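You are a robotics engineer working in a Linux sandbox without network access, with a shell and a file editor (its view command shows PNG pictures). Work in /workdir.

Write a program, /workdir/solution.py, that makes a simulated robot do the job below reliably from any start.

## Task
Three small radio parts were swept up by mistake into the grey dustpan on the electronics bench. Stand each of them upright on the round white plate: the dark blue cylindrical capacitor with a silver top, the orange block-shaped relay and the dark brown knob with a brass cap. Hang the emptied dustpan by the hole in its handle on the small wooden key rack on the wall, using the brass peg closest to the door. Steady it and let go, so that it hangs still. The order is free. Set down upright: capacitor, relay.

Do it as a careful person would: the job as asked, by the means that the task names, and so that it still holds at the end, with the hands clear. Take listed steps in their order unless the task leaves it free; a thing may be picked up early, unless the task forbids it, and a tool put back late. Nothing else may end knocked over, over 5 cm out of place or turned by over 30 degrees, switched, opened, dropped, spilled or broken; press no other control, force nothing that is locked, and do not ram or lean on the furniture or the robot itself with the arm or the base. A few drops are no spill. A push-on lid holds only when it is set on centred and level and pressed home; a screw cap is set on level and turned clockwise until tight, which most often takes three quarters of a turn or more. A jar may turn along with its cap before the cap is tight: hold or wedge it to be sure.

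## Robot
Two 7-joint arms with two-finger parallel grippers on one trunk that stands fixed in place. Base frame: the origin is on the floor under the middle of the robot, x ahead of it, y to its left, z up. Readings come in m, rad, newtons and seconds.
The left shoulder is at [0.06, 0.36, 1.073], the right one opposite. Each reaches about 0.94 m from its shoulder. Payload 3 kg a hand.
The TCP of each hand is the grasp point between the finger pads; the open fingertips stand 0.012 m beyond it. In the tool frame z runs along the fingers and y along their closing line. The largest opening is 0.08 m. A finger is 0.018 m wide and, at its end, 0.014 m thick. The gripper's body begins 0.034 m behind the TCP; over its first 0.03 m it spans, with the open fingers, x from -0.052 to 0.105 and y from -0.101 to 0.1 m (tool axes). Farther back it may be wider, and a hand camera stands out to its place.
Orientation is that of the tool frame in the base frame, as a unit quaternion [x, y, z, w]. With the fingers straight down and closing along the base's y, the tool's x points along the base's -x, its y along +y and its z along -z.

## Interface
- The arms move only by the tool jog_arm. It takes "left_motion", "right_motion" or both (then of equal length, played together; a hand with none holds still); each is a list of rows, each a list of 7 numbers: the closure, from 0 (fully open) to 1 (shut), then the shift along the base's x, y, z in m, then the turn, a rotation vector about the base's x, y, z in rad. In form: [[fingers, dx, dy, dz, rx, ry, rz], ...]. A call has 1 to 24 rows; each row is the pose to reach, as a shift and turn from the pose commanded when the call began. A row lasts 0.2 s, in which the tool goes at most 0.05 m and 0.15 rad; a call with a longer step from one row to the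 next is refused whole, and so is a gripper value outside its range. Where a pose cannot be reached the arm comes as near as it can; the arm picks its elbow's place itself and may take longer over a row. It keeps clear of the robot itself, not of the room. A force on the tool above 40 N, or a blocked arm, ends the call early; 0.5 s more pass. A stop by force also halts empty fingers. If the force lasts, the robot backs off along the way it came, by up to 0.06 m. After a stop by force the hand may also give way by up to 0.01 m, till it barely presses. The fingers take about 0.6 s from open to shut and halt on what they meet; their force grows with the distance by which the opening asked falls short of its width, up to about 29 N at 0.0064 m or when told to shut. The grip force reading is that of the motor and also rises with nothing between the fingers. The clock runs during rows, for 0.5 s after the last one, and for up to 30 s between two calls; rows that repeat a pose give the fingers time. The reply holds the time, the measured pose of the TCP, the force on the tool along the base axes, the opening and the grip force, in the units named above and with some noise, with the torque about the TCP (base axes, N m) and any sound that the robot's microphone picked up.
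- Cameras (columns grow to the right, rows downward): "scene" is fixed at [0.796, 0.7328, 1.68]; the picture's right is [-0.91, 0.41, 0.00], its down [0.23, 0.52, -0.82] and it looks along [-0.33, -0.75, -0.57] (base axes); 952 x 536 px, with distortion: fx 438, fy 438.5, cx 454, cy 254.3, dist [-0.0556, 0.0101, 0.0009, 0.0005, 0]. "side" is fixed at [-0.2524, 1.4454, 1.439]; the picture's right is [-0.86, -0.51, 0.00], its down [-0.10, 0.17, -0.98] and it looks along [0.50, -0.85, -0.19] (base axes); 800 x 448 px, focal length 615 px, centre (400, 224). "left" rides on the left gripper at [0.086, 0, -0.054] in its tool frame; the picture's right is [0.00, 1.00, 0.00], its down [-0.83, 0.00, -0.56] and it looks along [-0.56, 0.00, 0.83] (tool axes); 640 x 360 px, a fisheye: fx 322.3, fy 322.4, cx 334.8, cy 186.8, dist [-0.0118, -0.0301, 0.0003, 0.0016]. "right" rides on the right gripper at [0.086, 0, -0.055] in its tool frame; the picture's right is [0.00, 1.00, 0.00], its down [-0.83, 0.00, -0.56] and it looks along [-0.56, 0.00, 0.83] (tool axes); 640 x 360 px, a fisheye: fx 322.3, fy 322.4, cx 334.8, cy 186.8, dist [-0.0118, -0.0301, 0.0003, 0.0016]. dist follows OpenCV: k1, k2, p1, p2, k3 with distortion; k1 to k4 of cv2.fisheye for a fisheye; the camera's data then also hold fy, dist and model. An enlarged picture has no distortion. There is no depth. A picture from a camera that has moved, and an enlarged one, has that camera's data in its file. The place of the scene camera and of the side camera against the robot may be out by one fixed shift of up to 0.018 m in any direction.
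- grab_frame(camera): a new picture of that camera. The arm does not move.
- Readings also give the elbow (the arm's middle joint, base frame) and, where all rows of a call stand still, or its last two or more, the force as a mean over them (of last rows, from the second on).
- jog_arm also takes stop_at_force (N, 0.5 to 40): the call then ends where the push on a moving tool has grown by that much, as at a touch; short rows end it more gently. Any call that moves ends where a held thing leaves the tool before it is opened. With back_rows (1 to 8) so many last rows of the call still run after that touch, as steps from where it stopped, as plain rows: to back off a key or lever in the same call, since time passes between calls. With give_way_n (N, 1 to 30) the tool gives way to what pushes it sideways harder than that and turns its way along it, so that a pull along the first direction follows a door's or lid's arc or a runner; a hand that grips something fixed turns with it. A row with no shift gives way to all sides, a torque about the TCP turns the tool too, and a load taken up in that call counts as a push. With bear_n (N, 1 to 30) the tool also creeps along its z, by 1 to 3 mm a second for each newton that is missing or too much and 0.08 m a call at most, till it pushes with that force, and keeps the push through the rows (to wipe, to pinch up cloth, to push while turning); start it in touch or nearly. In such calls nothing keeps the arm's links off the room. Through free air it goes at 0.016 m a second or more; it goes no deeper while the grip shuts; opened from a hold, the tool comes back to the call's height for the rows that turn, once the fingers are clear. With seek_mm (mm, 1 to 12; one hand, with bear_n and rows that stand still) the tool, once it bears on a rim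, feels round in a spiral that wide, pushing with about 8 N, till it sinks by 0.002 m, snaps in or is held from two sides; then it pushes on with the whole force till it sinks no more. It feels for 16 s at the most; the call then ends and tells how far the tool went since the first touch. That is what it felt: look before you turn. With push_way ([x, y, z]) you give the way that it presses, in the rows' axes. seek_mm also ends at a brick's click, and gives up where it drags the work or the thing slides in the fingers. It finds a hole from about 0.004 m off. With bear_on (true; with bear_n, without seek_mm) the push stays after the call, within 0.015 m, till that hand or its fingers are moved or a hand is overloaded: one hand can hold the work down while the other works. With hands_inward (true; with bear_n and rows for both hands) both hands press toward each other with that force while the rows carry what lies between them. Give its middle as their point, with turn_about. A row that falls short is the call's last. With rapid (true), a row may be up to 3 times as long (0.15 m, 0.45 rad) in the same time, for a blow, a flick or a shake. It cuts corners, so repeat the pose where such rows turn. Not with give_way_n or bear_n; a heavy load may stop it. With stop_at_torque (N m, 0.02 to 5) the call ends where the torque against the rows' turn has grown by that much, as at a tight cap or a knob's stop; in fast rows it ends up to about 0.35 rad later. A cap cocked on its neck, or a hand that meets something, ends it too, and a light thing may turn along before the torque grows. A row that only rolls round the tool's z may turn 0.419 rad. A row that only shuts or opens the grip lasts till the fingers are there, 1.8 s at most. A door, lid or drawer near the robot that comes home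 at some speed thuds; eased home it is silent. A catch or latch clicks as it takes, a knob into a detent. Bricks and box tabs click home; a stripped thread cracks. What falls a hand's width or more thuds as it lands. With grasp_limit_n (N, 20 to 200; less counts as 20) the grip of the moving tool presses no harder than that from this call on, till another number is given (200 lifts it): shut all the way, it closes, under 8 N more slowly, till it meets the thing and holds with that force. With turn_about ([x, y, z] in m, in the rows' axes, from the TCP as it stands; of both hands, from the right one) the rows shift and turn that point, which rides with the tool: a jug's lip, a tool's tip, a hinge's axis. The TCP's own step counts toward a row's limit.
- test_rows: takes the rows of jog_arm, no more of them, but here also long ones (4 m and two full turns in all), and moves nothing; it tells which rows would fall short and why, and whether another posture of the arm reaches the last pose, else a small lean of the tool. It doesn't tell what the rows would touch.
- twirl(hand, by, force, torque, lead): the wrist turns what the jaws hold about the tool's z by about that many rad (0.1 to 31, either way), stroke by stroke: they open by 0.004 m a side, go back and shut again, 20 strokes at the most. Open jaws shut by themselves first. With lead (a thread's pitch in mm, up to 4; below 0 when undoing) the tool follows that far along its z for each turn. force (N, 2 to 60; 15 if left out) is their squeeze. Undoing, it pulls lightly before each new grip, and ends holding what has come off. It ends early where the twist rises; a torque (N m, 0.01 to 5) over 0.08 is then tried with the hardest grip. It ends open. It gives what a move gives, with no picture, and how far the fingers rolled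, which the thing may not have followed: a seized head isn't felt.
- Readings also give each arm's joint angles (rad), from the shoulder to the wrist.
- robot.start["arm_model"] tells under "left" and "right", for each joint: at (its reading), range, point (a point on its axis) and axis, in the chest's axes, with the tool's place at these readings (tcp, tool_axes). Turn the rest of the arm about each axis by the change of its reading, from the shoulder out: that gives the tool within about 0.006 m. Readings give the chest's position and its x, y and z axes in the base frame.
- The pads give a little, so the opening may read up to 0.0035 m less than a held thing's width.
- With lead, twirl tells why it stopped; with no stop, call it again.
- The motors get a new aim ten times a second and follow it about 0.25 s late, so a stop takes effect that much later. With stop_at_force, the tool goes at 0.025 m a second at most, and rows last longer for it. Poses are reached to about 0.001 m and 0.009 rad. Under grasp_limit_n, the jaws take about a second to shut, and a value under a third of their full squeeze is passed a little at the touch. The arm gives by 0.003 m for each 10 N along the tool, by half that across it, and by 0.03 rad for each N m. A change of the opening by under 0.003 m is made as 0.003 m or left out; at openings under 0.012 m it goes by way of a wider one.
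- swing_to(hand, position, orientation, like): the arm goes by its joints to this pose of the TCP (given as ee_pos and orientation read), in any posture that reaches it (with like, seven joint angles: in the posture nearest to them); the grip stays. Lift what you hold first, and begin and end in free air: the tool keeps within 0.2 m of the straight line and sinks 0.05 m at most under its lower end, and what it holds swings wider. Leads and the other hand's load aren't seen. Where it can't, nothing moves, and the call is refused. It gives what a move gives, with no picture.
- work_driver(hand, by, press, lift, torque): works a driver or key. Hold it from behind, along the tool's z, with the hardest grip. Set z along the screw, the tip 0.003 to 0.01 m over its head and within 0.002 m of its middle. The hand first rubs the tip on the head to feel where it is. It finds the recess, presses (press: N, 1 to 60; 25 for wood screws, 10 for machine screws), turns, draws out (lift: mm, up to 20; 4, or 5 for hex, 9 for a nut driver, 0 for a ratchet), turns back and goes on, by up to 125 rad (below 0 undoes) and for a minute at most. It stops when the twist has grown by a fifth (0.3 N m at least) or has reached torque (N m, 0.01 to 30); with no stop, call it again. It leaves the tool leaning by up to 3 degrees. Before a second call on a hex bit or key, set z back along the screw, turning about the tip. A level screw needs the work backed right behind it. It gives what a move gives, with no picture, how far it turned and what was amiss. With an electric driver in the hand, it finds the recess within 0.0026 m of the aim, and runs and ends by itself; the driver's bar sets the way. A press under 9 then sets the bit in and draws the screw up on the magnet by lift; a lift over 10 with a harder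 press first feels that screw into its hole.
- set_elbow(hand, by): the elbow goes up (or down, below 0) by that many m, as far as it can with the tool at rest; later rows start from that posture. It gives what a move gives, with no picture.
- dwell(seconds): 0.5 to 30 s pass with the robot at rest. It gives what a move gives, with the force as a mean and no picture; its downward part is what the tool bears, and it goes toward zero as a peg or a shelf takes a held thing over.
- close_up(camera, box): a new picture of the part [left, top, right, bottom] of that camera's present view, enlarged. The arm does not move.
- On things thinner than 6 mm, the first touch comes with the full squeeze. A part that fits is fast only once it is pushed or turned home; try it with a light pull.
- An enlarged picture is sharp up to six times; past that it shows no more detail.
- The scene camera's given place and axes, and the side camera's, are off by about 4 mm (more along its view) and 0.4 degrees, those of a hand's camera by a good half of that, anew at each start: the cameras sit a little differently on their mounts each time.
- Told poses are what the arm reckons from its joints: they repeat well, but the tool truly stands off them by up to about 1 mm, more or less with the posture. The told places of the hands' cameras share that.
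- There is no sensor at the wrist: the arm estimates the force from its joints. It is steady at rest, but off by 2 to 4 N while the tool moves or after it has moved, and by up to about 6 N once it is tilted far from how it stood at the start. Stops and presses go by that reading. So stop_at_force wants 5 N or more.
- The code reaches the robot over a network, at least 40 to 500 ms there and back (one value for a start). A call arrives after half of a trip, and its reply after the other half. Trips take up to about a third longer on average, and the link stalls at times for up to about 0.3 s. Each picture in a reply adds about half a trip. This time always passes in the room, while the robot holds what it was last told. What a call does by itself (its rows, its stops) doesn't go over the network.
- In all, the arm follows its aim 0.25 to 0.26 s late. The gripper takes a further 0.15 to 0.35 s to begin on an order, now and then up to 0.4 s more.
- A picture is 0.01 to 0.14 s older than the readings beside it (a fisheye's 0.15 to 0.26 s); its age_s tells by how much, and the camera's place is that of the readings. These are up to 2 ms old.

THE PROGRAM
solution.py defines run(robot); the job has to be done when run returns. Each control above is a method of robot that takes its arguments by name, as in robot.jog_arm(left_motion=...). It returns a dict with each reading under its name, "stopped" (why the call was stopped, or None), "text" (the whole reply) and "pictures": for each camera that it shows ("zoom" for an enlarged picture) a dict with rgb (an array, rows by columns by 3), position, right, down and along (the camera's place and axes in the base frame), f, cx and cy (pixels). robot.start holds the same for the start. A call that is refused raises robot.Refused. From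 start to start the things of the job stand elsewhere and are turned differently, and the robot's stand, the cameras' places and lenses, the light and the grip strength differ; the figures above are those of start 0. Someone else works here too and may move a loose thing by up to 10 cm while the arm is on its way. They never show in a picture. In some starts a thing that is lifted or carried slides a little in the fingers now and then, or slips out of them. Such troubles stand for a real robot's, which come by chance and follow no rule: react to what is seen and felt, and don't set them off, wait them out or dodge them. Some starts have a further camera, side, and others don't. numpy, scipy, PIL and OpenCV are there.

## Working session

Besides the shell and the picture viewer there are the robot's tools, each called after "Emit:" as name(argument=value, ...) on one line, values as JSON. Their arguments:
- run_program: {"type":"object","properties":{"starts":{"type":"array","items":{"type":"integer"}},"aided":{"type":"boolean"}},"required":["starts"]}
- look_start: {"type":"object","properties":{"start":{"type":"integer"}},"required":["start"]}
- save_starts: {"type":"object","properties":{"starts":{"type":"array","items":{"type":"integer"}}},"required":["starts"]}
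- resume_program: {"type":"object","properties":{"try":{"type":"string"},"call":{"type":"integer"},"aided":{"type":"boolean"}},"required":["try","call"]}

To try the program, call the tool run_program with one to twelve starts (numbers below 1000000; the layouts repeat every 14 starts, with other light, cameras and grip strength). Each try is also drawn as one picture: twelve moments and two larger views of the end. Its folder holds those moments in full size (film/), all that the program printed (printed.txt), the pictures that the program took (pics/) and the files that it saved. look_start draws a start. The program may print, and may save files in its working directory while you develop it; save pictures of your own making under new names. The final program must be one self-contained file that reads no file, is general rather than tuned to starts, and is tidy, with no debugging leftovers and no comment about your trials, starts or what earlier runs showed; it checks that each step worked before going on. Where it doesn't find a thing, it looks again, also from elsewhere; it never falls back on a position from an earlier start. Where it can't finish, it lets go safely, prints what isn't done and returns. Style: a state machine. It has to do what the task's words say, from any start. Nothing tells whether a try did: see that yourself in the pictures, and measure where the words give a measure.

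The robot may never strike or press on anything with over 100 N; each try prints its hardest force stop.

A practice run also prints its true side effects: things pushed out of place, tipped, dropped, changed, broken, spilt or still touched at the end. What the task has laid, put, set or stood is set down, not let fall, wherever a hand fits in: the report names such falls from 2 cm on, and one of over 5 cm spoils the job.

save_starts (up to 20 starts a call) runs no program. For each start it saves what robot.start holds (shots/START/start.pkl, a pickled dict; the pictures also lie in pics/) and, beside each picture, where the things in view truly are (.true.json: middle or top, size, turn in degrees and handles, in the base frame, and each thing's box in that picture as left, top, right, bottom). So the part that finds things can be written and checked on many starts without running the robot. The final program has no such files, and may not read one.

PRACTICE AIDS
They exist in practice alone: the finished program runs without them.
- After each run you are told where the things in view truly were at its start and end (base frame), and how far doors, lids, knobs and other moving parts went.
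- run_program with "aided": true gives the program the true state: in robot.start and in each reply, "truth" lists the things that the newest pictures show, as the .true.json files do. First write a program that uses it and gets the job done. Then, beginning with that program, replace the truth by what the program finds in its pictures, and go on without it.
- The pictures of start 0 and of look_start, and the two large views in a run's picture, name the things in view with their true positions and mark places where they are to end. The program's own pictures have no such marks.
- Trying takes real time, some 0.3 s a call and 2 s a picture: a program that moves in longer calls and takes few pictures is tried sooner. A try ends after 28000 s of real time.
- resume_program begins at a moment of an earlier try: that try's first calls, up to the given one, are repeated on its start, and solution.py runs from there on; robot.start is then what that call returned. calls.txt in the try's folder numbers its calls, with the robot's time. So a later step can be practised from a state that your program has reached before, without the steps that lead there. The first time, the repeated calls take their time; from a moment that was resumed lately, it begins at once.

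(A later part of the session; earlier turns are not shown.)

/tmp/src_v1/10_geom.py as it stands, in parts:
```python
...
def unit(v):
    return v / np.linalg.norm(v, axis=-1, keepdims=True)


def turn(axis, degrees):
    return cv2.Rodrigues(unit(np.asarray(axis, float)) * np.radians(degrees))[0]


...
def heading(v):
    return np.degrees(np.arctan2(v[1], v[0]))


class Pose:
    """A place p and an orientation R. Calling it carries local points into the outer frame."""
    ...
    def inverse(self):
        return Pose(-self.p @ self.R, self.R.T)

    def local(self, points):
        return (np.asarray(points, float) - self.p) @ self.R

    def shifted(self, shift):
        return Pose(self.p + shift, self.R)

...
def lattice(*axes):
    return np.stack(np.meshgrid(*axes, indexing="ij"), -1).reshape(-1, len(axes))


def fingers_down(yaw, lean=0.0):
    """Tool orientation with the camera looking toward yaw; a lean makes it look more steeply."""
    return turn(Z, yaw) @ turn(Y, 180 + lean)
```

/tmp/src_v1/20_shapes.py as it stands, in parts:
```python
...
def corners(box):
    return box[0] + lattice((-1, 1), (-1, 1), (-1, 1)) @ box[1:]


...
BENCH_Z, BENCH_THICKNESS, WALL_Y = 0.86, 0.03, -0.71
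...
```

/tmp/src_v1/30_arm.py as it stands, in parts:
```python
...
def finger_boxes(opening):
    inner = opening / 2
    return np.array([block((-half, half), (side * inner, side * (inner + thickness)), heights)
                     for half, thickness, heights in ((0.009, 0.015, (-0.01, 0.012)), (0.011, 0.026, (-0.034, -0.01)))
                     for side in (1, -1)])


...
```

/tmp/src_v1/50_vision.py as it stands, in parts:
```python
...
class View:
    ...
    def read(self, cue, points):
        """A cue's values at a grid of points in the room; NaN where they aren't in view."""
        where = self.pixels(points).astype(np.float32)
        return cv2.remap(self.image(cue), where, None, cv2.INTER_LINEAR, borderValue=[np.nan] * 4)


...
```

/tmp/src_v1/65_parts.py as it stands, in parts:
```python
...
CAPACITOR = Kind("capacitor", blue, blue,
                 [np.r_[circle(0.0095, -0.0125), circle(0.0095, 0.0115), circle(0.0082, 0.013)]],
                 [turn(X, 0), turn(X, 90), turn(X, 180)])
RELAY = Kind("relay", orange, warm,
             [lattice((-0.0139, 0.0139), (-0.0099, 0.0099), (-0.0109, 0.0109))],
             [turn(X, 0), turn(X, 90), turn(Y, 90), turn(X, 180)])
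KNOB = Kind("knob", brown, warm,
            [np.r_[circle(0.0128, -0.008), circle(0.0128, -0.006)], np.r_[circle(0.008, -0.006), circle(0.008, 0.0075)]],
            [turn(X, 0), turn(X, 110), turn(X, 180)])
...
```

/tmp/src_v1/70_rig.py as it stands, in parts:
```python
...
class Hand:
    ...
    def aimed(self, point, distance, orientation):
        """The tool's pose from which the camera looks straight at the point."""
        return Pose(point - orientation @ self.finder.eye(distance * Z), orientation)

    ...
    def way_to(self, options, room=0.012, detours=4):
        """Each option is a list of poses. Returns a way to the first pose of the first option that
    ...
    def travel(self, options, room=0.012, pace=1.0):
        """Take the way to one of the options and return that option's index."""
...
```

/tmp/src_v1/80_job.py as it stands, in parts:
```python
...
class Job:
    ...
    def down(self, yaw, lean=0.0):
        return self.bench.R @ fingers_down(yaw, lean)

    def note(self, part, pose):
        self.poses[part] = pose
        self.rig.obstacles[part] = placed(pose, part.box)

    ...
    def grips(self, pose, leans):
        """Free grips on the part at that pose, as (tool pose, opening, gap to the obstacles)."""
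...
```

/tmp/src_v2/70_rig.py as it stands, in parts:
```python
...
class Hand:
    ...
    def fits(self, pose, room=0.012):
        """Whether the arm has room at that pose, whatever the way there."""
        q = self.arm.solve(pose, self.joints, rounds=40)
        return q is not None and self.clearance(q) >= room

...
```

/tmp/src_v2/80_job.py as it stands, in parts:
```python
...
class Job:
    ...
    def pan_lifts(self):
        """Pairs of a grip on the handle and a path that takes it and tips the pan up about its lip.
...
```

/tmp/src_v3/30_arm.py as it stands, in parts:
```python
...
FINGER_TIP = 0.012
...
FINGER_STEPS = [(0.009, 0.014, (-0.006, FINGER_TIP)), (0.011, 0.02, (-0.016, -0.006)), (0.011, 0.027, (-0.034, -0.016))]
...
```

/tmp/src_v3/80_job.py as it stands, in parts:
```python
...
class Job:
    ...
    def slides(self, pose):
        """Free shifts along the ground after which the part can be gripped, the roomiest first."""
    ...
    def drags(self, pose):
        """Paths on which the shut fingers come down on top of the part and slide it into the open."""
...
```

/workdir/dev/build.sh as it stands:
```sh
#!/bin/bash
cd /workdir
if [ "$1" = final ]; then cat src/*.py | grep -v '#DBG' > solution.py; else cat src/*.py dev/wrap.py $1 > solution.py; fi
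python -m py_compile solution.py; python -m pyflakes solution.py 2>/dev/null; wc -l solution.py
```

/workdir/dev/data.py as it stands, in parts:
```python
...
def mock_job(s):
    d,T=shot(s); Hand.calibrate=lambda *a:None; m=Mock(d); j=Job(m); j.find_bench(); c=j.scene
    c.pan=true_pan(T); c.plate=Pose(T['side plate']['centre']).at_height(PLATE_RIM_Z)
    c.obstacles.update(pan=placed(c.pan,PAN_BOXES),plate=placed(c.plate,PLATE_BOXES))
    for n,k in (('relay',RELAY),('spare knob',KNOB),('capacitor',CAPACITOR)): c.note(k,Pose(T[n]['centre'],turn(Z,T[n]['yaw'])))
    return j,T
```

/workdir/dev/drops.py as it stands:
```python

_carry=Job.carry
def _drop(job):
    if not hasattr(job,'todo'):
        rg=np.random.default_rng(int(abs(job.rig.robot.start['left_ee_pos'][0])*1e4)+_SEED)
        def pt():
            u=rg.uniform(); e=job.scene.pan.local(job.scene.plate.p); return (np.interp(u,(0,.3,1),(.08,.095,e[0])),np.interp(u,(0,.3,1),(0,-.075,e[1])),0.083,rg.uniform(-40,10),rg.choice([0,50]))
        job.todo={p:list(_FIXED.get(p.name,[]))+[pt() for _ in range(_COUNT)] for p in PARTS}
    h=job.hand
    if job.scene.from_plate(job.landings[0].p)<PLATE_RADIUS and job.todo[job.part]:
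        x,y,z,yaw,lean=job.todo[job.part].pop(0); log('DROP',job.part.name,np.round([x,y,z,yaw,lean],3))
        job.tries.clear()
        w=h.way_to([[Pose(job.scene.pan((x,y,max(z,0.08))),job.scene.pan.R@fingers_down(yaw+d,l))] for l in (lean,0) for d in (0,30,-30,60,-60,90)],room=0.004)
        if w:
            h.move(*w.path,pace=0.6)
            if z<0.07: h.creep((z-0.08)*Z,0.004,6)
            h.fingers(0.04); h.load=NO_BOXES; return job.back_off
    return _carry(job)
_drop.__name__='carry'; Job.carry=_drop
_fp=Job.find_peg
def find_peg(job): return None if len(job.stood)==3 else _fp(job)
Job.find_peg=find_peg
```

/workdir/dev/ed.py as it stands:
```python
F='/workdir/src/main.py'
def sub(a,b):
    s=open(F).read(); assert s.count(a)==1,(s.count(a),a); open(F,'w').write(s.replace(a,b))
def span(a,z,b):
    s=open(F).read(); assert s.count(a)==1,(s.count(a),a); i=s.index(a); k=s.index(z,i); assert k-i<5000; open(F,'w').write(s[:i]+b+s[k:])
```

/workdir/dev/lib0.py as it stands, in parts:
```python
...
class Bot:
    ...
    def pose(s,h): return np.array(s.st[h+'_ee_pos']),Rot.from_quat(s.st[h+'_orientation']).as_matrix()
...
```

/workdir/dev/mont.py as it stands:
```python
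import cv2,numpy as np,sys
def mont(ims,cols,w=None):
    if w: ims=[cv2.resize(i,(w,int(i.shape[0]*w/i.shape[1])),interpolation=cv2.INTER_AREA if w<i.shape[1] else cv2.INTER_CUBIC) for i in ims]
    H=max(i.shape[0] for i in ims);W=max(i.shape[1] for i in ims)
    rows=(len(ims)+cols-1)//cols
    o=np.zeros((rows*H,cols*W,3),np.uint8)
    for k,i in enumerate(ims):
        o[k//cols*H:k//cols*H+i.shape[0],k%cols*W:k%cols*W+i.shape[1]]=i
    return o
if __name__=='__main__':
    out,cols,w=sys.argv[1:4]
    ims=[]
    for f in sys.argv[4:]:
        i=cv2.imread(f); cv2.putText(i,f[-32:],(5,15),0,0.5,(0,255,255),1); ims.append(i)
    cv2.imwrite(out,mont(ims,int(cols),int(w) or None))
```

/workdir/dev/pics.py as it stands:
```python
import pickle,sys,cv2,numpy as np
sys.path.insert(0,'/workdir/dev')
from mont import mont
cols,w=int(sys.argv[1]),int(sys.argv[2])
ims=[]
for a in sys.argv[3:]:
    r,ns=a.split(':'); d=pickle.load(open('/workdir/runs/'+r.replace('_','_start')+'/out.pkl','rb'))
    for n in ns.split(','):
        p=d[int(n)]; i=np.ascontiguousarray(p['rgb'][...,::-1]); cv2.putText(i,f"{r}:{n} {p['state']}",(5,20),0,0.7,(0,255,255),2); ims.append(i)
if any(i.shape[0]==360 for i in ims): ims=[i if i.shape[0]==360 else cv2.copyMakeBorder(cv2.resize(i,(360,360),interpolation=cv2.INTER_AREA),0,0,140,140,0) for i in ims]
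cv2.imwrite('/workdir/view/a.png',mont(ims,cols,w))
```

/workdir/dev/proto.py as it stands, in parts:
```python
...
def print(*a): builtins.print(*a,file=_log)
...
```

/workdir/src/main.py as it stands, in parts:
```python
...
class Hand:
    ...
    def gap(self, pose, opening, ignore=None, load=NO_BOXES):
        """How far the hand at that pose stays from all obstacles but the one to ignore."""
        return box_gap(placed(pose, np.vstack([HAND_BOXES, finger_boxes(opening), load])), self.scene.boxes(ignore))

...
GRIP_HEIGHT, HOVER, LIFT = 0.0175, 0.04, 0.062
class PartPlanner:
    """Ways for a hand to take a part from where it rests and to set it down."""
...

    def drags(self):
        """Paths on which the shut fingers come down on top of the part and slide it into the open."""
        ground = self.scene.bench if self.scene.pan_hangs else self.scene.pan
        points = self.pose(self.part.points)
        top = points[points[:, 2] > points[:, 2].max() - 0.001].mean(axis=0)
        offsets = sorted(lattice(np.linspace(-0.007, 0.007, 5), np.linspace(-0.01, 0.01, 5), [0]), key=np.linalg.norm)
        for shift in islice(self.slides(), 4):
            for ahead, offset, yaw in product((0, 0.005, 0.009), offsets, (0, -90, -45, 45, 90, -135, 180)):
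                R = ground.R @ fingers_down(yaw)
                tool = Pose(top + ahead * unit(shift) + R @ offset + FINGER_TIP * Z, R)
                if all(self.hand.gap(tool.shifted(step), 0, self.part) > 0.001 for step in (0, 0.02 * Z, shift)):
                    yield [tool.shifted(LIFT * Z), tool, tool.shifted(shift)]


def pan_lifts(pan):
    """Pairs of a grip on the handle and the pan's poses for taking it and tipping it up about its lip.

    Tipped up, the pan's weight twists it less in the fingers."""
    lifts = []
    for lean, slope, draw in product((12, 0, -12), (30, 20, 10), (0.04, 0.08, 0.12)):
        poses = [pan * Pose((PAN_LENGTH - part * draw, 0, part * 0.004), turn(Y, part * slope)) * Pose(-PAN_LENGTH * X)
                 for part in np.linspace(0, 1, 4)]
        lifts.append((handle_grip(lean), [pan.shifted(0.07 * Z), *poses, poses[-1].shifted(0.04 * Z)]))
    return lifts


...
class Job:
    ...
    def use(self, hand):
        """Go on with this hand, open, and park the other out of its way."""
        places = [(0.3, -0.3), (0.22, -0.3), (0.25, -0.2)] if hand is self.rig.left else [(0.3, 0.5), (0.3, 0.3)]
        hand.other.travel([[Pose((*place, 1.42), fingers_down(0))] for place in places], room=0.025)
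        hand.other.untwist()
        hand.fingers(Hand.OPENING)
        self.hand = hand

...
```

Emit:
run_program(starts=[3,18,24,45,5,12], aided=true)

```text
start 3: the program ran to its end; ended at 742 s after 293 calls; force stops 0; side effects: capacitor was dropped, not set down; capacitor was let fall 6 cm into its place; picture: runs/022_start3/film.png
truly, at the start (base frame, m): capacitor middle [0.551, 0.297, 0.876], turned 135.0 degrees; side plate middle [0.735, 0.034, 0.87], turned 133.0 degrees; relay middle [0.635, 0.381, 0.876], turned 135.0 degrees; spare knob middle [0.58, 0.354, 0.872], turned 135.0 degrees; dustpan middle [0.553, 0.299, 0.892], turned 45.0 degrees; right key peg top [0.71, -0.229, 1.333], turned -135.0 degrees
truly, at the end (base frame, m): capacitor middle [0.744, 0.072, 0.879], turned -109.0 degrees; side plate middle [0.735, 0.034, 0.87], turned 133.0 degrees; relay middle [0.695, 0.033, 0.877], turned 159.0 degrees; spare knob middle [0.762, 0.005, 0.874], turned 155.0 degrees; dustpan middle [0.557, 0.301, 0.892], turned 44.0 degrees; right key peg top [0.71, -0.229, 1.333], turned -135.0 degrees; supply switch middle [0.798, 0.312, 0.893], turned to -0.0 degrees (shut 0.0, open 50.0); test fan rotor middle [0.862, 0.27, 1.041], turned to -0.0 degrees (shut 0.0, open 360.0); supply voltage dial middle [0.851, 0.358, 0.915], turned to 0.0 degrees (shut 0.0, open 120.0)
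truly, parts that move: test fan rotor turns from 0 (shut) to 360 (open) degrees: -0 at the start, -0 to -0 on the way, -0 at the end; supply switch turns from 0 (shut) to 50 (open) degrees: -0 at the start, -0 to -0 on the way, -0 at the end; supply voltage dial turns from 0 (shut) to 120 (open) degrees: 0 at the start, 0 to 0 on the way, 0 at the end; oscilloscope switch turns from 0 (shut) to 50 (open) degrees: -0 at the start, -0 to -0 on the way, -0 at the end; oscilloscope gain dial turns from 0 (shut) to 120 (open) degrees: 0 at the start, 0 to 0 on the way, 0 at the end; oscilloscope source dial turns from 0 (shut) to 90 (open) degrees: 0 at the start, 0 to 0 on the way, 0 at the end
pick: the left hand was stopped: stopped in row 7 (left hand): the held thing left the tool; the commanded pose is now the measured one
pick: the left hand was stopped: stopped in row 5 (left hand): the held thing left the tool; the commanded pose is now the measured one
Not done: the dustpan doesn't hang on its peg

start 18: the program ran to its end; ended at 1038 s after 392 calls; force stops 0; side effects: none; picture: runs/022_start18/film.png
truly, at the start (base frame, m): capacitor middle [0.55, -0.08, 0.876], turned 90.0 degrees; side plate middle [0.499, -0.339, 0.87], turned -99.0 degrees; relay middle [0.669, -0.08, 0.876], turned 90.0 degrees; spare knob middle [0.61, -0.06, 0.872], turned 90.0 degrees; dustpan middle [0.552, -0.08, 0.892], turned 0.0 degrees; right key peg top [0.29, -0.564, 1.333], turned -180.0 degrees
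truly, at the end (base frame, m): capacitor middle [0.478, -0.376, 0.879], turned -163.0 degrees; side plate middle [0.499, -0.339, 0.87], turned -99.0 degrees; relay middle [0.465, -0.32, 0.877], turned 180.0 degrees; spare knob middle [0.538, -0.35, 0.874], turned 50.0 degrees; dustpan middle [0.29, -0.556, 1.17], turned 87.0 degrees; right key peg top [0.29, -0.564, 1.333], turned -180.0 degrees; supply switch middle [0.735, -0.244, 0.893], turned to -0.0 degrees (shut 0.0, open 50.0); test fan rotor middle [0.75, -0.319, 1.041], turned to -0.0 degrees (shut 0.0, open 360.0); supply voltage dial middle [0.805, -0.248, 0.915], turned to 0.0 degrees (shut 0.0, open 120.0)
truly, parts that move: test fan rotor turns from 0 (shut) to 360 (open) degrees: -0 at the start, -0 to -0 on the way, -0 at the end; supply switch turns from 0 (shut) to 50 (open) degrees: -0 at the start, -0 to -0 on the way, -0 at the end; supply voltage dial turns from 0 (shut) to 120 (open) degrees: 0 at the start, 0 to 0 on the way, 0 at the end; oscilloscope switch turns from 0 (shut) to 50 (open) degrees: -0 at the start, -0 to -0 on the way, -0 at the end; oscilloscope gain dial turns from 0 (shut) to 120 (open) degrees: 0 at the start, 0 to 0 on the way, 0 at the end; oscilloscope source dial turns from 0 (shut) to 90 (open) degrees: 0 at the start, 0 to 0 on the way, 0 at the end; electronics bench right cable door turns from 0 (shut) to 100 (open) degrees: 0 at the start, 0 to 0 on the way, 0 at the end
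inspect: the knob isn't where it seemed to be
drag: there is no way to get at the knob
inspect: the knob isn't where it seemed to be
drag: there is no way to get at the knob
Done.

start 24: the program ran to its end; ended at 608 s after 265 calls; force stops 0; side effects: none; picture: runs/022_start24/film.png
truly, at the start (base frame, m): capacitor middle [0.445, 0.262, 0.876], turned 135.0 degrees; side plate middle [0.626, 0.006, 0.87], turned -27.0 degrees; relay middle [0.529, 0.345, 0.876], turned 135.0 degrees; spare knob middle [0.474, 0.318, 0.872], turned 135.0 degrees; dustpan middle [0.447, 0.263, 0.892], turned 45.0 degrees; right key peg top [0.604, -0.264, 1.333], turned -135.0 degrees
truly, at the end (base frame, m): capacitor middle [0.665, 0.004, 0.879], turned 170.0 degrees; side plate middle [0.626, 0.006, 0.87], turned -27.0 degrees; relay middle [0.598, 0.034, 0.877], turned 45.0 degrees; spare knob middle [0.607, -0.029, 0.874], turned -149.0 degrees; dustpan middle [0.448, 0.264, 0.892], turned 45.0 degrees; right key peg top [0.604, -0.264, 1.333], turned -135.0 degrees; supply switch middle [0.692, 0.276, 0.893], turned to -0.0 degrees (shut 0.0, open 50.0); test fan rotor middle [0.756, 0.234, 1.041], turned to -0.0 degrees (shut 0.0, open 360.0); supply voltage dial middle [0.745, 0.323, 0.915], turned to 0.0 degrees (shut 0.0, open 120.0)
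truly, parts that move: test fan rotor turns from 0 (shut) to 360 (open) degrees: -0 at the start, -0 to -0 on the way, -0 at the end; supply switch turns from 0 (shut) to 50 (open) degrees: -0 at the start, -0 to -0 on the way, -0 at the end; supply voltage dial turns from 0 (shut) to 120 (open) degrees: 0 at the start, 0 to 0 on the way, 0 at the end; oscilloscope switch turns from 0 (shut) to 50 (open) degrees: -0 at the start, -0 to -0 on the way, -0 at the end; oscilloscope gain dial turns from 0 (shut) to 120 (open) degrees: 0 at the start, 0 to 0 on the way, 0 at the end; oscilloscope source dial turns from 0 (shut) to 90 (open) degrees: 0 at the start, 0 to 0 on the way, 0 at the end
pick: the left hand was stopped: stopped in row 7 (left hand): the held thing left the tool; the commanded pose is now the measured one
carry: the left hand was stopped: stopped in row 6 (left hand): the held thing left the tool; the commanded pose is now the measured one
Not done: the dustpan doesn't hang on its peg

start 45: the program ran to its end; ended at 866 s after 334 calls; force stops 0; side effects: relay was let fall 5 cm into its place; picture: runs/022_start45/film.png
truly, at the start (base frame, m): capacitor middle [0.551, 0.297, 0.876], turned 135.0 degrees; side plate middle [0.735, 0.034, 0.87], turned 133.0 degrees; relay middle [0.635, 0.381, 0.876], turned 135.0 degrees; spare knob middle [0.58, 0.354, 0.872], turned 135.0 degrees; dustpan middle [0.553, 0.299, 0.892], turned 45.0 degrees; right key peg top [0.71, -0.229, 1.333], turned -135.0 degrees
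truly, at the end (base frame, m): capacitor middle [0.746, 0.07, 0.879], turned 121.0 degrees; side plate middle [0.736, 0.034, 0.87], turned 133.0 degrees; relay middle [0.696, 0.021, 0.877], turned -105.0 degrees; spare knob middle [0.769, 0.011, 0.874], turned 175.0 degrees; dustpan middle [0.553, 0.299, 0.892], turned 45.0 degrees; right key peg top [0.71, -0.229, 1.333], turned -135.0 degrees; supply switch middle [0.798, 0.312, 0.893], turned to -0.0 degrees (shut 0.0, open 50.0); test fan rotor middle [0.862, 0.27, 1.041], turned to -0.0 degrees (shut 0.0, open 360.0); supply voltage dial middle [0.851, 0.358, 0.915], turned to 0.0 degrees (shut 0.0, open 120.0)
truly, parts that move: test fan rotor turns from 0 (shut) to 360 (open) degrees: -0 at the start, -0 to -0 on the way, -0 at the end; supply switch turns from 0 (shut) to 50 (open) degrees: -0 at the start, -0 to -0 on the way, -0 at the end; supply voltage dial turns from 0 (shut) to 120 (open) degrees: 0 at the start, 0 to 0 on the way, 0 at the end; oscilloscope switch turns from 0 (shut) to 50 (open) degrees: -0 at the start, -0 to -0 on the way, -0 at the end; oscilloscope gain dial turns from 0 (shut) to 120 (open) degrees: 0 at the start, 0 to 0 on the way, 0 at the end; oscilloscope source dial turns from 0 (shut) to 90 (open) degrees: 0 at the start, 0 to 0 on the way, 0 at the end; electronics bench right cable door turns from 0 (shut) to 100 (open) degrees: 0 at the start, 0 to 0 on the way, 0 at the end
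Not done: the dustpan doesn't hang on its peg

start 5: the program ran to its end; ended at 1019 s after 459 calls; force stops 0; side effects: none; picture: runs/022_start5/film.png
truly, at the start (base frame, m): capacitor middle [0.481, 0.155, 0.876], turned 135.0 degrees; side plate middle [0.634, -0.09, 0.87], turned -134.0 degrees; relay middle [0.565, 0.239, 0.876], turned 135.0 degrees; spare knob middle [0.509, 0.212, 0.872], turned 135.0 degrees; dustpan middle [0.482, 0.157, 0.892], turned 45.0 degrees; right key peg top [0.639, -0.371, 1.333], turned -135.0 degrees
truly, at the end (base frame, m): capacitor middle [0.62, -0.124, 0.879], turned -50.0 degrees; side plate middle [0.638, -0.092, 0.87], turned -138.0 degrees; relay middle [0.681, -0.094, 0.877], turned 133.0 degrees; spare knob middle [0.614, -0.063, 0.874], turned -132.0 degrees; dustpan middle [0.482, 0.157, 0.892], turned 45.0 degrees; right key peg top [0.639, -0.371, 1.333], turned -135.0 degrees; supply switch middle [0.728, 0.171, 0.893], turned to -0.0 degrees (shut 0.0, open 50.0); test fan rotor middle [0.791, 0.128, 1.041], turned to 0.0 degrees (shut 0.0, open 360.0); supply voltage dial middle [0.78, 0.217, 0.915], turned to 0.0 degrees (shut 0.0, open 120.0)
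truly, parts that move: test fan rotor turns from 0 (shut) to 360 (open) degrees: -0 at the start, -0 to -0 on the way, 0 at the end; supply switch turns from 0 (shut) to 50 (open) degrees: -0 at the start, -0 to -0 on the way, -0 at the end; supply voltage dial turns from 0 (shut) to 120 (open) degrees: 0 at the start, 0 to 0 on the way, 0 at the end; oscilloscope switch turns from 0 (shut) to 50 (open) degrees: -0 at the start, -0 to -0 on the way, -0 at the end; oscilloscope gain dial turns from 0 (shut) to 120 (open) degrees: 0 at the start, 0 to 0 on the way, 0 at the end; oscilloscope source dial turns from 0 (shut) to 90 (open) degrees: 0 at the start, 0 to 0 on the way, 0 at the end
pick: the left hand was stopped: stopped in row 7 (left hand): the held thing left the tool; the commanded pose is now the measured one
drag: the fingertips missed the relay
pick: the fingers met something beside the relay
drag: there is no way to get at the relay
pick: the fingers met something beside the relay
pick: the left hand was stopped: stopped in row 7 (left hand): the held thing left the tool; the commanded pose is now the measured one
carry: the left hand was stopped: stopped in row 10 (left hand): the held thing left the tool; the commanded pose is now the measured one
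pick: the left hand was stopped: stopped in row 6 (left hand): the held thing left the tool; the commanded pose is now the measured one
Not done: the dustpan doesn't hang on its peg

start 12: the program ran to its end; ended at 946 s after 395 calls; force stops 0; side effects: relay tipped; relay was dropped, not set down; relay was let fall 6 cm into its place; picture: runs/022_start12/film.png
truly, at the start (base frame, m): capacitor middle [0.445, 0.332, 0.876], turned 135.0 degrees; side plate middle [0.598, 0.134, 0.87], turned -40.0 degrees; relay middle [0.529, 0.416, 0.876], turned 135.0 degrees; spare knob middle [0.474, 0.389, 0.872], turned 135.0 degrees; dustpan middle [0.447, 0.334, 0.892], turned 45.0 degrees; right key peg top [0.604, -0.194, 1.333], turned -135.0 degrees
truly, at the end (base frame, m): capacitor middle [0.578, 0.097, 0.879], turned -147.0 degrees; side plate middle [0.598, 0.134, 0.87], turned -40.0 degrees; relay middle [0.618, 0.261, 0.87], turned 65.0 degrees; spare knob middle [0.57, 0.161, 0.874], turned -90.0 degrees; dustpan middle [0.599, -0.188, 1.17], turned 132.0 degrees; right key peg top [0.604, -0.194, 1.333], turned -135.0 degrees; supply switch middle [0.692, 0.347, 0.893], turned to -0.0 degrees (shut 0.0, open 50.0); test fan rotor middle [0.756, 0.305, 1.041], turned to -0.0 degrees (shut 0.0, open 360.0); supply voltage dial middle [0.745, 0.394, 0.915], turned to 0.0 degrees (shut 0.0, open 120.0)
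truly, parts that move: test fan rotor turns from 0 (shut) to 360 (open) degrees: -0 at the start, -0 to -0 on the way, -0 at the end; supply switch turns from 0 (shut) to 50 (open) degrees: -0 at the start, -0 to -0 on the way, -0 at the end; supply voltage dial turns from 0 (shut) to 120 (open) degrees: 0 at the start, 0 to 0 on the way, 0 at the end; oscilloscope switch turns from 0 (shut) to 50 (open) degrees: -0 at the start, -0 to -0 on the way, -0 at the end; oscilloscope gain dial turns from 0 (shut) to 120 (open) degrees: 0 at the start, 0 to 0 on the way, 0 at the end; oscilloscope source dial turns from 0 (shut) to 90 (open) degrees: 0 at the start, 0 to 0 on the way, 0 at the end
drag: there is no way to get at the relay
pick: the left hand was stopped: stopped in row 6 (left hand): the held thing left the tool; the commanded pose is now the measured one
drag: there is no way to get at the relay
drag: there is no way to get at the relay
drag: there is no way to get at the relay
Not done: the relay doesn't stand on the plate
```

```bash
cd /workdir; python dev/story.py 022_12 | cut -c1-420 | head -30; echo; python dev/story.py 022_3 | cut -c1-420 | tail -12; echo;  python dev/story.py 022_45 | cut -c1-420 | head -14
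```

```text
#7:rel(159,-1,14)t0,0.78,0.37 
  GRIP y-1 o44 l0 p2 w27 
DROP relay [ 0.078 -0.109 0.083 -13.355 50. ] rel>(125,-75,14)t90 #11:rel(124,-76,13)t90,0.94,0.0 #12:rel(124,-76,13)t90,0.92,0.15 #13:rel(124,-76,13)t90,0.92,0.55 
  GRIP y-83 o38 l0 p2 w21 rel>(324,61,10)t90 touch0 #15:rel(324,60,10)t90,0.87,0.39 
  GRIP y-89 o44 l-30 p2 w27 rel>(137,-4,17)t10 touch-0 #17:rel(138,-4,14)t0,0.81,0.2 #18:rel(137,-4,14)t0,0.88,0.53 
  GRIP y2 o44 l0 p2 w27 
DROP relay [ 0.068 -0.129 0.083 -4.049 0. ] rel>(112,-173,10)t90 #22:rel(112,-174,10)t90,0.86,0.07 #23:rel(112,-174,10)t3,0.73,0.01 #24:rel(113,-173,10)t3,0.7,0.05 #25:rel(113,-173,10)t2,0.74,0.13 !#25 ay to get at the relay #28:kno(100,19,11)t0,0.98,0.24 
  GRIP y-23 o41 l0 p2 w16 
DROP knob [ 0.082 -0.011 0.083 -16.897 50. ] kno>(64,-11,12)t0 #32:kno(64,-13,11)t0,0.97,0.16 #33:kno(63,-11,11)t0,0.98,0.34 
  GRIP y-23 o41 l0 p2 w16 
DROP knob [ 0.093 -0.079 0.083 -1.422 0. ] kno>(93,-81,12)t0 #37:kno(93,-83,11)t0,0.95,0.24 
  GRIP y-68 o41 l0 p2 w16 kno>(8,-210,16)t1 touch4 #40:kno(9,-211,14)t0,0.96,0.27 #41:cap(39,-1,16)t0,0.9,0.63 
  GRIP y0 o35 l0 p2 w19 
DROP capacitor [ 0.018 -0.23 0.083 -30.382 50. ] cap>(31,-279,19)t180 kno>(1,-190,14)t0 #45:kno(3,-192,14)t0,0.89,0.25 
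  GRIP y-90 o42 l20 p2 w16 kno>(8,-209,15)t2 touch2 #48:kno(8,-210,14)t0,0.97,0.27 #49:cap(30,-280,19)t180,0.94,0.35 
  GRIP y-45 o35 l-30 p2 w19 cap>(37,-255,16)t90 !SLIP #53:cap(37,-256,15)t90,0.94,0.01 #54:cap(37,-255,15)t90,0.94,0.39 
  GRIP y-17 o42 l0 p2 w25 cap>(137,-33,14)t90 touch4 cap>(138,-30,14)t90 #56:cap(138,-32,13)t90,0.98,0.29 
  GRIP y-210 o35 l-12 p2 w18 cap>(136,-4,20)t28 touch2 cap>(126,-8,17)t0 #58:cap(126,-11,16)t0,0.78,0.56 
  GRIP y-23 o35 l0 p2 w19 
DROP capacitor [ 0.015 -0.236 0.083 -32.538 0. ] cap>(14,-237,19)t0 #62:cap(16,-238,18)t0,0.94,0.57 
  GRIP y-45 o35 l0 p2 w19 cap>(-32,-260,19)t0 touch0 #65:cap(-31,-260,18)t0,0.97,0.71 #66:rel(113,-173,10)t90,0.84,0.01 #67:rel(112,-174,10)t4,0.7,0.04 #68:rel(113,-173,10)t2,0.69,0.0 #69:rel(112,-173,11)t0,0.74,0.11 !#69 ay to get at the relay w22 dus>(-219,-477,310)t78 #85:rel(112,-174,10)t90,0.9,0.06 #86:rel(113,-173,10)t90,0.79,0.06 #87:rel(113,-173,10)t90,0.82,0.08 #88:rel(112,-173,11)t0,0.74,0.07 !#88 ay to get

  GRIP y-24 o41 l0 p2 w16 
DROP knob [ 0.085 -0.026 0.083 9.504 0. ] kno>(86,-28,12)t0 #33:kno(88,-28,11)t0,0.95,0.25 
  GRIP y-24 o41 l0 p2 w16 
DROP knob [ 0.028 -0.224 0.083 -33.843 50. ] kno>(68,-153,8)t0 #37:kno(69,-152,8)t0,0.76,0.15 #38:kno(68,-153,8)t0,0.86,0.29 DRAG2N kno>(76,-177,8)t0 #41:kno(76,-176,8)t0,0.55,0.19 #42:kno(76,-175,8)t0,0.76,0.34 
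  GRIP y0 o42 l0 p3 w16 kno>(-17,-356,14)t0 touch1 #45:kno(-16,-355,14)t0,0.95,0.4 #46:cap(42,-1,16)t0,0.89,0.62 
  GRIP y-1 o35 l0 p2 w20 
DROP capacitor [ 0.007 -0.27 0.083 -34.291 50. ] cap>(5,-270,19)t0 #50:kno(-16,-356,14)t0,0.95,0.42 #51:cap(5,-270,18)t0,0.89,0.57 
  GRIP y-112 o35 l0 p2 w19 
DROP capacitor [ 0.09 -0.051 0.083 -8.884 50. ] cap>(104,-47,14)t90 #55:cap(105,-47,13)t90,0.9,0.08 #56:cap(105,-47,13)t90,0.83,0.62 
  GRIP y-71 o42 l0 p2 w25 cap>(140,28,14)t90 touch1 cap>(136,25,14)t90 #58:cap(137,25,13)t90,0.75,0.34 
  GRIP y-242 o35 l-30 p2 w18 cap>(259,-1,14)t11 touch1 cap>(257,-3,13)t0 #60:cap(257,-3,12)t0,0.91,0.66 
  GRIP y-22 o35 l-20 p2 w19 cap>(18,-296,19)t0 touch-0 #63:cap(18,-296,18)t1,0.86,0.58

#7:rel(161,-2,14)t8,0.77,0.2 #8:rel(160,-2,14)t0,0.85,0.49 
  GRIP y0 o44 l0 p2 w28 
DROP relay [-0.005 -0.298 0.083 4.782 50. ] rel>(-28,-277,16)t90 #12:rel(-28,-279,16)t90,0.83,0.0 #13:rel(-28,-279,16)t90,0.81,0.5 
  GRIP y-36 o38 l0 p2 w22 rel>(135,58,14)t90 touch1 #15:rel(136,57,13)t90,0.93,0.05 #16:rel(136,57,13)t90,0.95,0.51 
  GRIP y-209 o44 l-30 p2 w27 rel>(261,0,13)t9 touch2 #18:rel(262,-1,11)t0,0.91,0.52 
  GRIP y-61 o36 l-20 p2 w20 
DROP relay [ 0.094 -0.071 0.083 -3.479 50. ] rel>(110,-37,15)t180 #22:rel(111,-38,14)t180,0.9,0.23 
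  GRIP y-116 o36 l-30 p2 w20 rel>(136,-33,20)t100 touch1 #24:rel(139,-34,17)t88,0.85,0.0 #25:rel(138,-33,17)t90,0.78,0.16 #26:rel(138,-33,17)t90,0.83,0.56 
  GRIP y-179 o36 l36 p2 w20 rel>(134,-30,20)t24 touch1 rel>(132,-28,15)t0 #28:rel(134,-30,14)t0,0.92,0.29 
  GRIP y-60 o36 l0 p2 w20 rel>(-52,-298,17)t1 touch-0 #31:rel(-52,-299,17)t0,0.86,0.5 #32:kno(102,18,11)t0,0.98,0.24 
  GRIP y-23 o41 l0 p2 w16 
DROP knob [ 0.085 -0.027 0.083 -34.217 0. ] kno>(83,-28,12)t0 #36:kno(84,-30,11)t0,0.96,0.22 
  GRIP y-23 o41 l0 p2 w16 
DROP knob [ 0.082 -0.01 0.083 -18.856 50. ] kno>(65,-4,12)t0 #40:kno(66,-5,11)t0,0.96,0.22 
```

View /workdir/runs/022_start12/film.png

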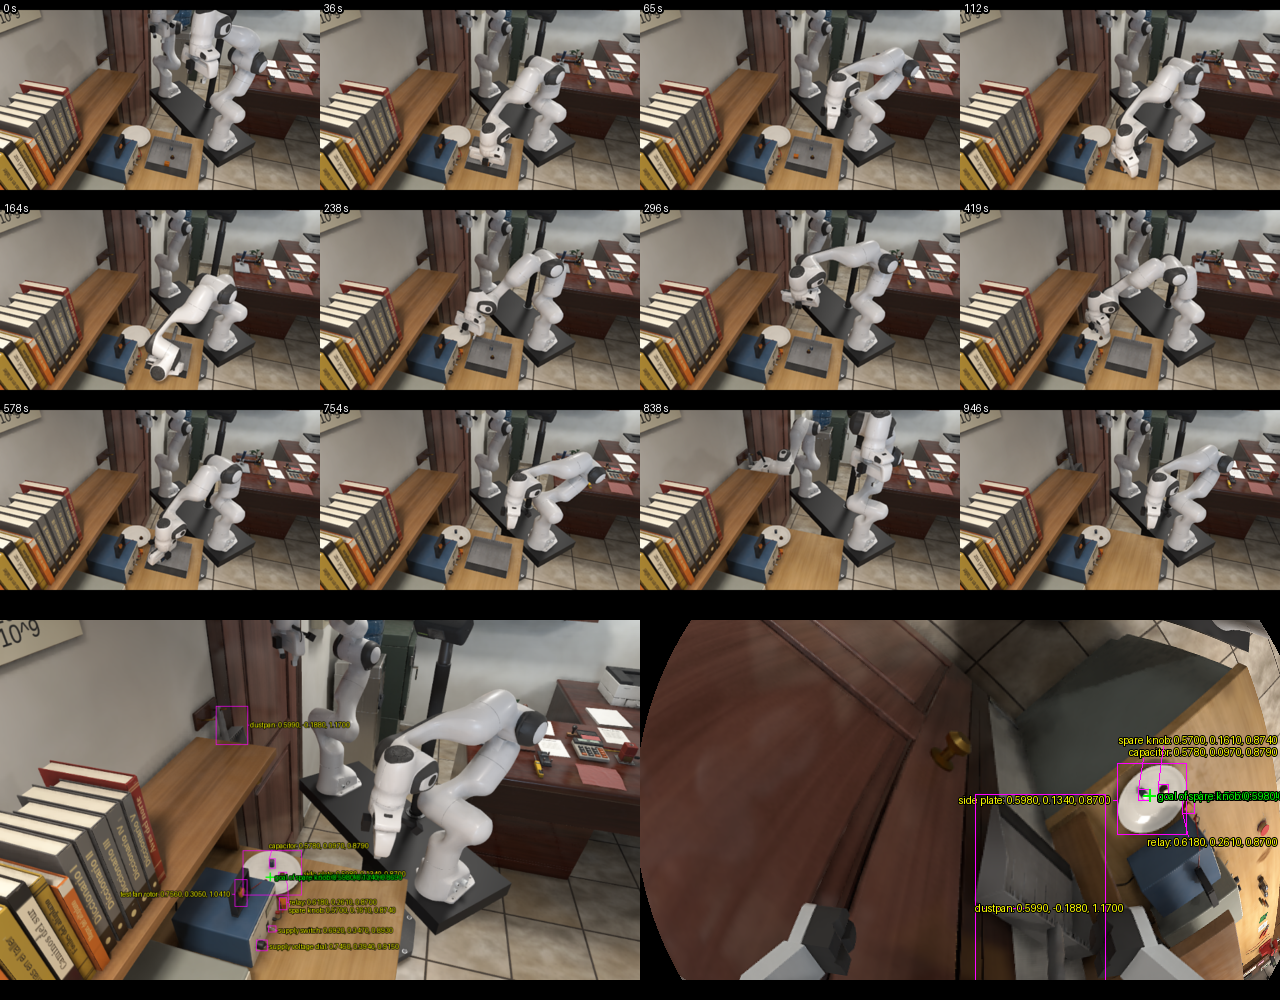

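```bash
cd /workdir/dev && cat > t26.py <<'E'
exec(open('/workdir/dev/data.py').read())
j,T=mock_job(12); c=j.scene; h=j.hand; j.use(h)
h.travel([[h.aimed(c.bench((0.15,-0.27,BENCH_Z)),0.4,c.down(0,20))]])
c.note(CAPACITOR,Pose((0.578,0.097,0.879))); c.note(KNOB,Pose((0.57,0.161,0.874)))
for hung in (0,1):
  if hung: c.pan_hangs=True; del c.obstacles['pan']
  for R in (turn(Z,65)@turn(X,90),turn(Z,65)):
    c.note(RELAY,Pose((0.618,0.261,0.87),R)); P=PartPlanner(c,h,RELAY); print(hung,c.bench.local(P.pose.p))
    for leans,cr in product(((0,20,-20),(35,-35),(50,-50)),(False,True)):
        G=P.grips(P.pose,leans,cr); ok=[g for g in G[:40] if h.way_to([g.path])]
        print(' ',leans,cr,len(G),sorted({(round(heading(c.bench.R.T@g.pose.R[:,1])-90),g.lean) for g in G}),len(ok),sum(h.fits(g.pose,0.001) for g in G[:40]))
    print('  slides',len(list(P.slides())),'drags',len(list(islice(P.drags(),20))))
E
timeout 500 python t26.py
```

```text
0 [ 0.215 -0.368  0.87 ]
  (0, 20, -20) False 0 [] 0 0
  (0, 20, -20) True 0 [] 0 0
  (35, -35) False 0 [] 0 0
  (35, -35) True 0 [] 0 0
  (50, -50) False 0 [] 0 0
  (50, -50) True 0 [] 0 0
  slides 0 drags 0
0 [ 0.215 -0.368  0.87 ]
  (0, 20, -20) False 0 [] 0 0
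  (0, 20, -20) True 0 [] 0 0
  (35, -35) False 0 [] 0 0
  (35, -35) True 0 [] 0 0
  (50, -50) False 0 [] 0 0
  (50, -50) True 0 [] 0 0
  slides 0 drags 0
1 [ 0.215 -0.368  0.87 ]
  (0, 20, -20) False 0 [] 0 0
  (0, 20, -20) True 0 [] 0 0
  (35, -35) False 0 [] 0 0
  (35, -35) True 0 [] 0 0
  (50, -50) False 0 [] 0 0
  (50, -50) True 0 [] 0 0
  slides 2 drags 0
1 [ 0.215 -0.368  0.87 ]
  (0, 20, -20) False 0 [] 0 0
  (0, 20, -20) True 0 [] 0 0
  (35, -35) False 0 [] 0 0
  (35, -35) True 0 [] 0 0
  (50, -50) False 0 [] 0 0
  (50, -50) True 0 [] 0 0
  slides 2 drags 0
```

```bash
cd /workdir && python dev/story.py 022_5 | cut -c1-520 | head -14; echo; python dev/story.py 022_18 | cut -c1-900 | grep '!'; python dev/pics.py 3 520 022_12:20,21,22,83,84,85
```

```text
#7:rel(160,-2,14)t7,0.78,0.37 
  GRIP y-2 o46 l0 p2 w28 rel>(151,4,15)t0 !SLIP #11:rel(150,1,14)t0,0.99,0.53 
  GRIP y8 o44 l0 p2 w28 
DROP relay [ 0.061 -0.137 0.083 -20.356 0. ] rel>(76,-153,10)t90 #15:rel(73,-153,10)t90,0.91,0.39 rel>(112,-199,10)t90 !#15 rtips missed the relay #18:rel(113,-202,10)t90,0.94,0.09 #19:rel(112,-199,11)t0,0.78,0.02 #20:rel(112,-201,10)t90,0.94,0.11 #21:rel(112,-199,11)t0,0.78,0.17 
  GRIP y-3 o49 l-20 p3 !#22 thing beside the relay #25:rel(113,-206,10)t90,0.69,0.04 #26:rel(112,-199,10)t90,0.96,0.21 !#26 ay to get at the relay #29:kno(101,17,11)t0,0.95,0.19 #30:kno(100,18,11)t0,0.95,0.33 
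  GRIP y-23 o41 l0 p2 w16 
DROP knob [ 0.09 -0.05 0.083 -11.284 50. ] kno>(54,-63,11)t0 #34:kno(53,-65,11)t0,0.93,0.22 
  GRIP y-23 o41 l0 p2 w16 
DROP knob [ 0.087 -0.035 0.083 -3.09 50. ] kno>(51,-36,11)t0 #38:kno(51,-38,11)t0,0.91,0.19 #39:kno(51,-37,11)t0,0.82,0.29 
  GRIP y-23 o41 l0 p2 w16 kno>(-23,-244,14)t0 touch2 #42:kno(-22,-245,14)t0,0.94,0.23 #43:cap(41,-2,16)t0,0.92,0.67 
  GRIP y0 o35 l0 p2 w20 
DROP capacitor [ 0.089 -0.043 0.083 -17.872 0. ] cap>(85,-45,16)t0 #47:cap(85,-47,16)t0,1.0,0.8 
  GRIP y-23 o35 l0 p2 w19 
DROP capacitor [ 0.012 -0.227 0.083 4.683 0. ] cap>(6,-233,19)t0 #51:cap(6,-233,18)t0,0.96,0.58 

DROP knob [ 0.058 -0.139 0.083 -5.681 0. ] kno>(62,-141,8)t0 #32:kno(-7,-91,10)t110,0.31,0.01 #33:kno(47,-103,9)t125,0.23,0.03 #34:kno(61,-140,8)t0,0.27,0.02 #35:kno(106,-80,12)t165,0.05,0.0 !#35  where it seemed to be #38:kno(63,-138,8)t0,0.79,0.19 #39:kno(63,-139,8)t0,0.81,0.24 !#39 way to get at the knob #42:cap(41,0,16)t0,0.91,0.69 
  GRIP y-45 o35 l-20 p2 w19 cap>(-31,-296,19)t0 touch-0 #59:cap(-30,-296,18)t0,0.83,0.39 !#60  where it seemed to be #63:kno(63,-138,8)t0,0.81,0.19 #64:kno(63,-138,8)t0,0.83,0.28 !#64 way to get at the knob w22 dus>(-219,-476,310)t78 #80:kno(64,-141,8)t0,0.86,0.36 
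```

View /workdir/view/a.png

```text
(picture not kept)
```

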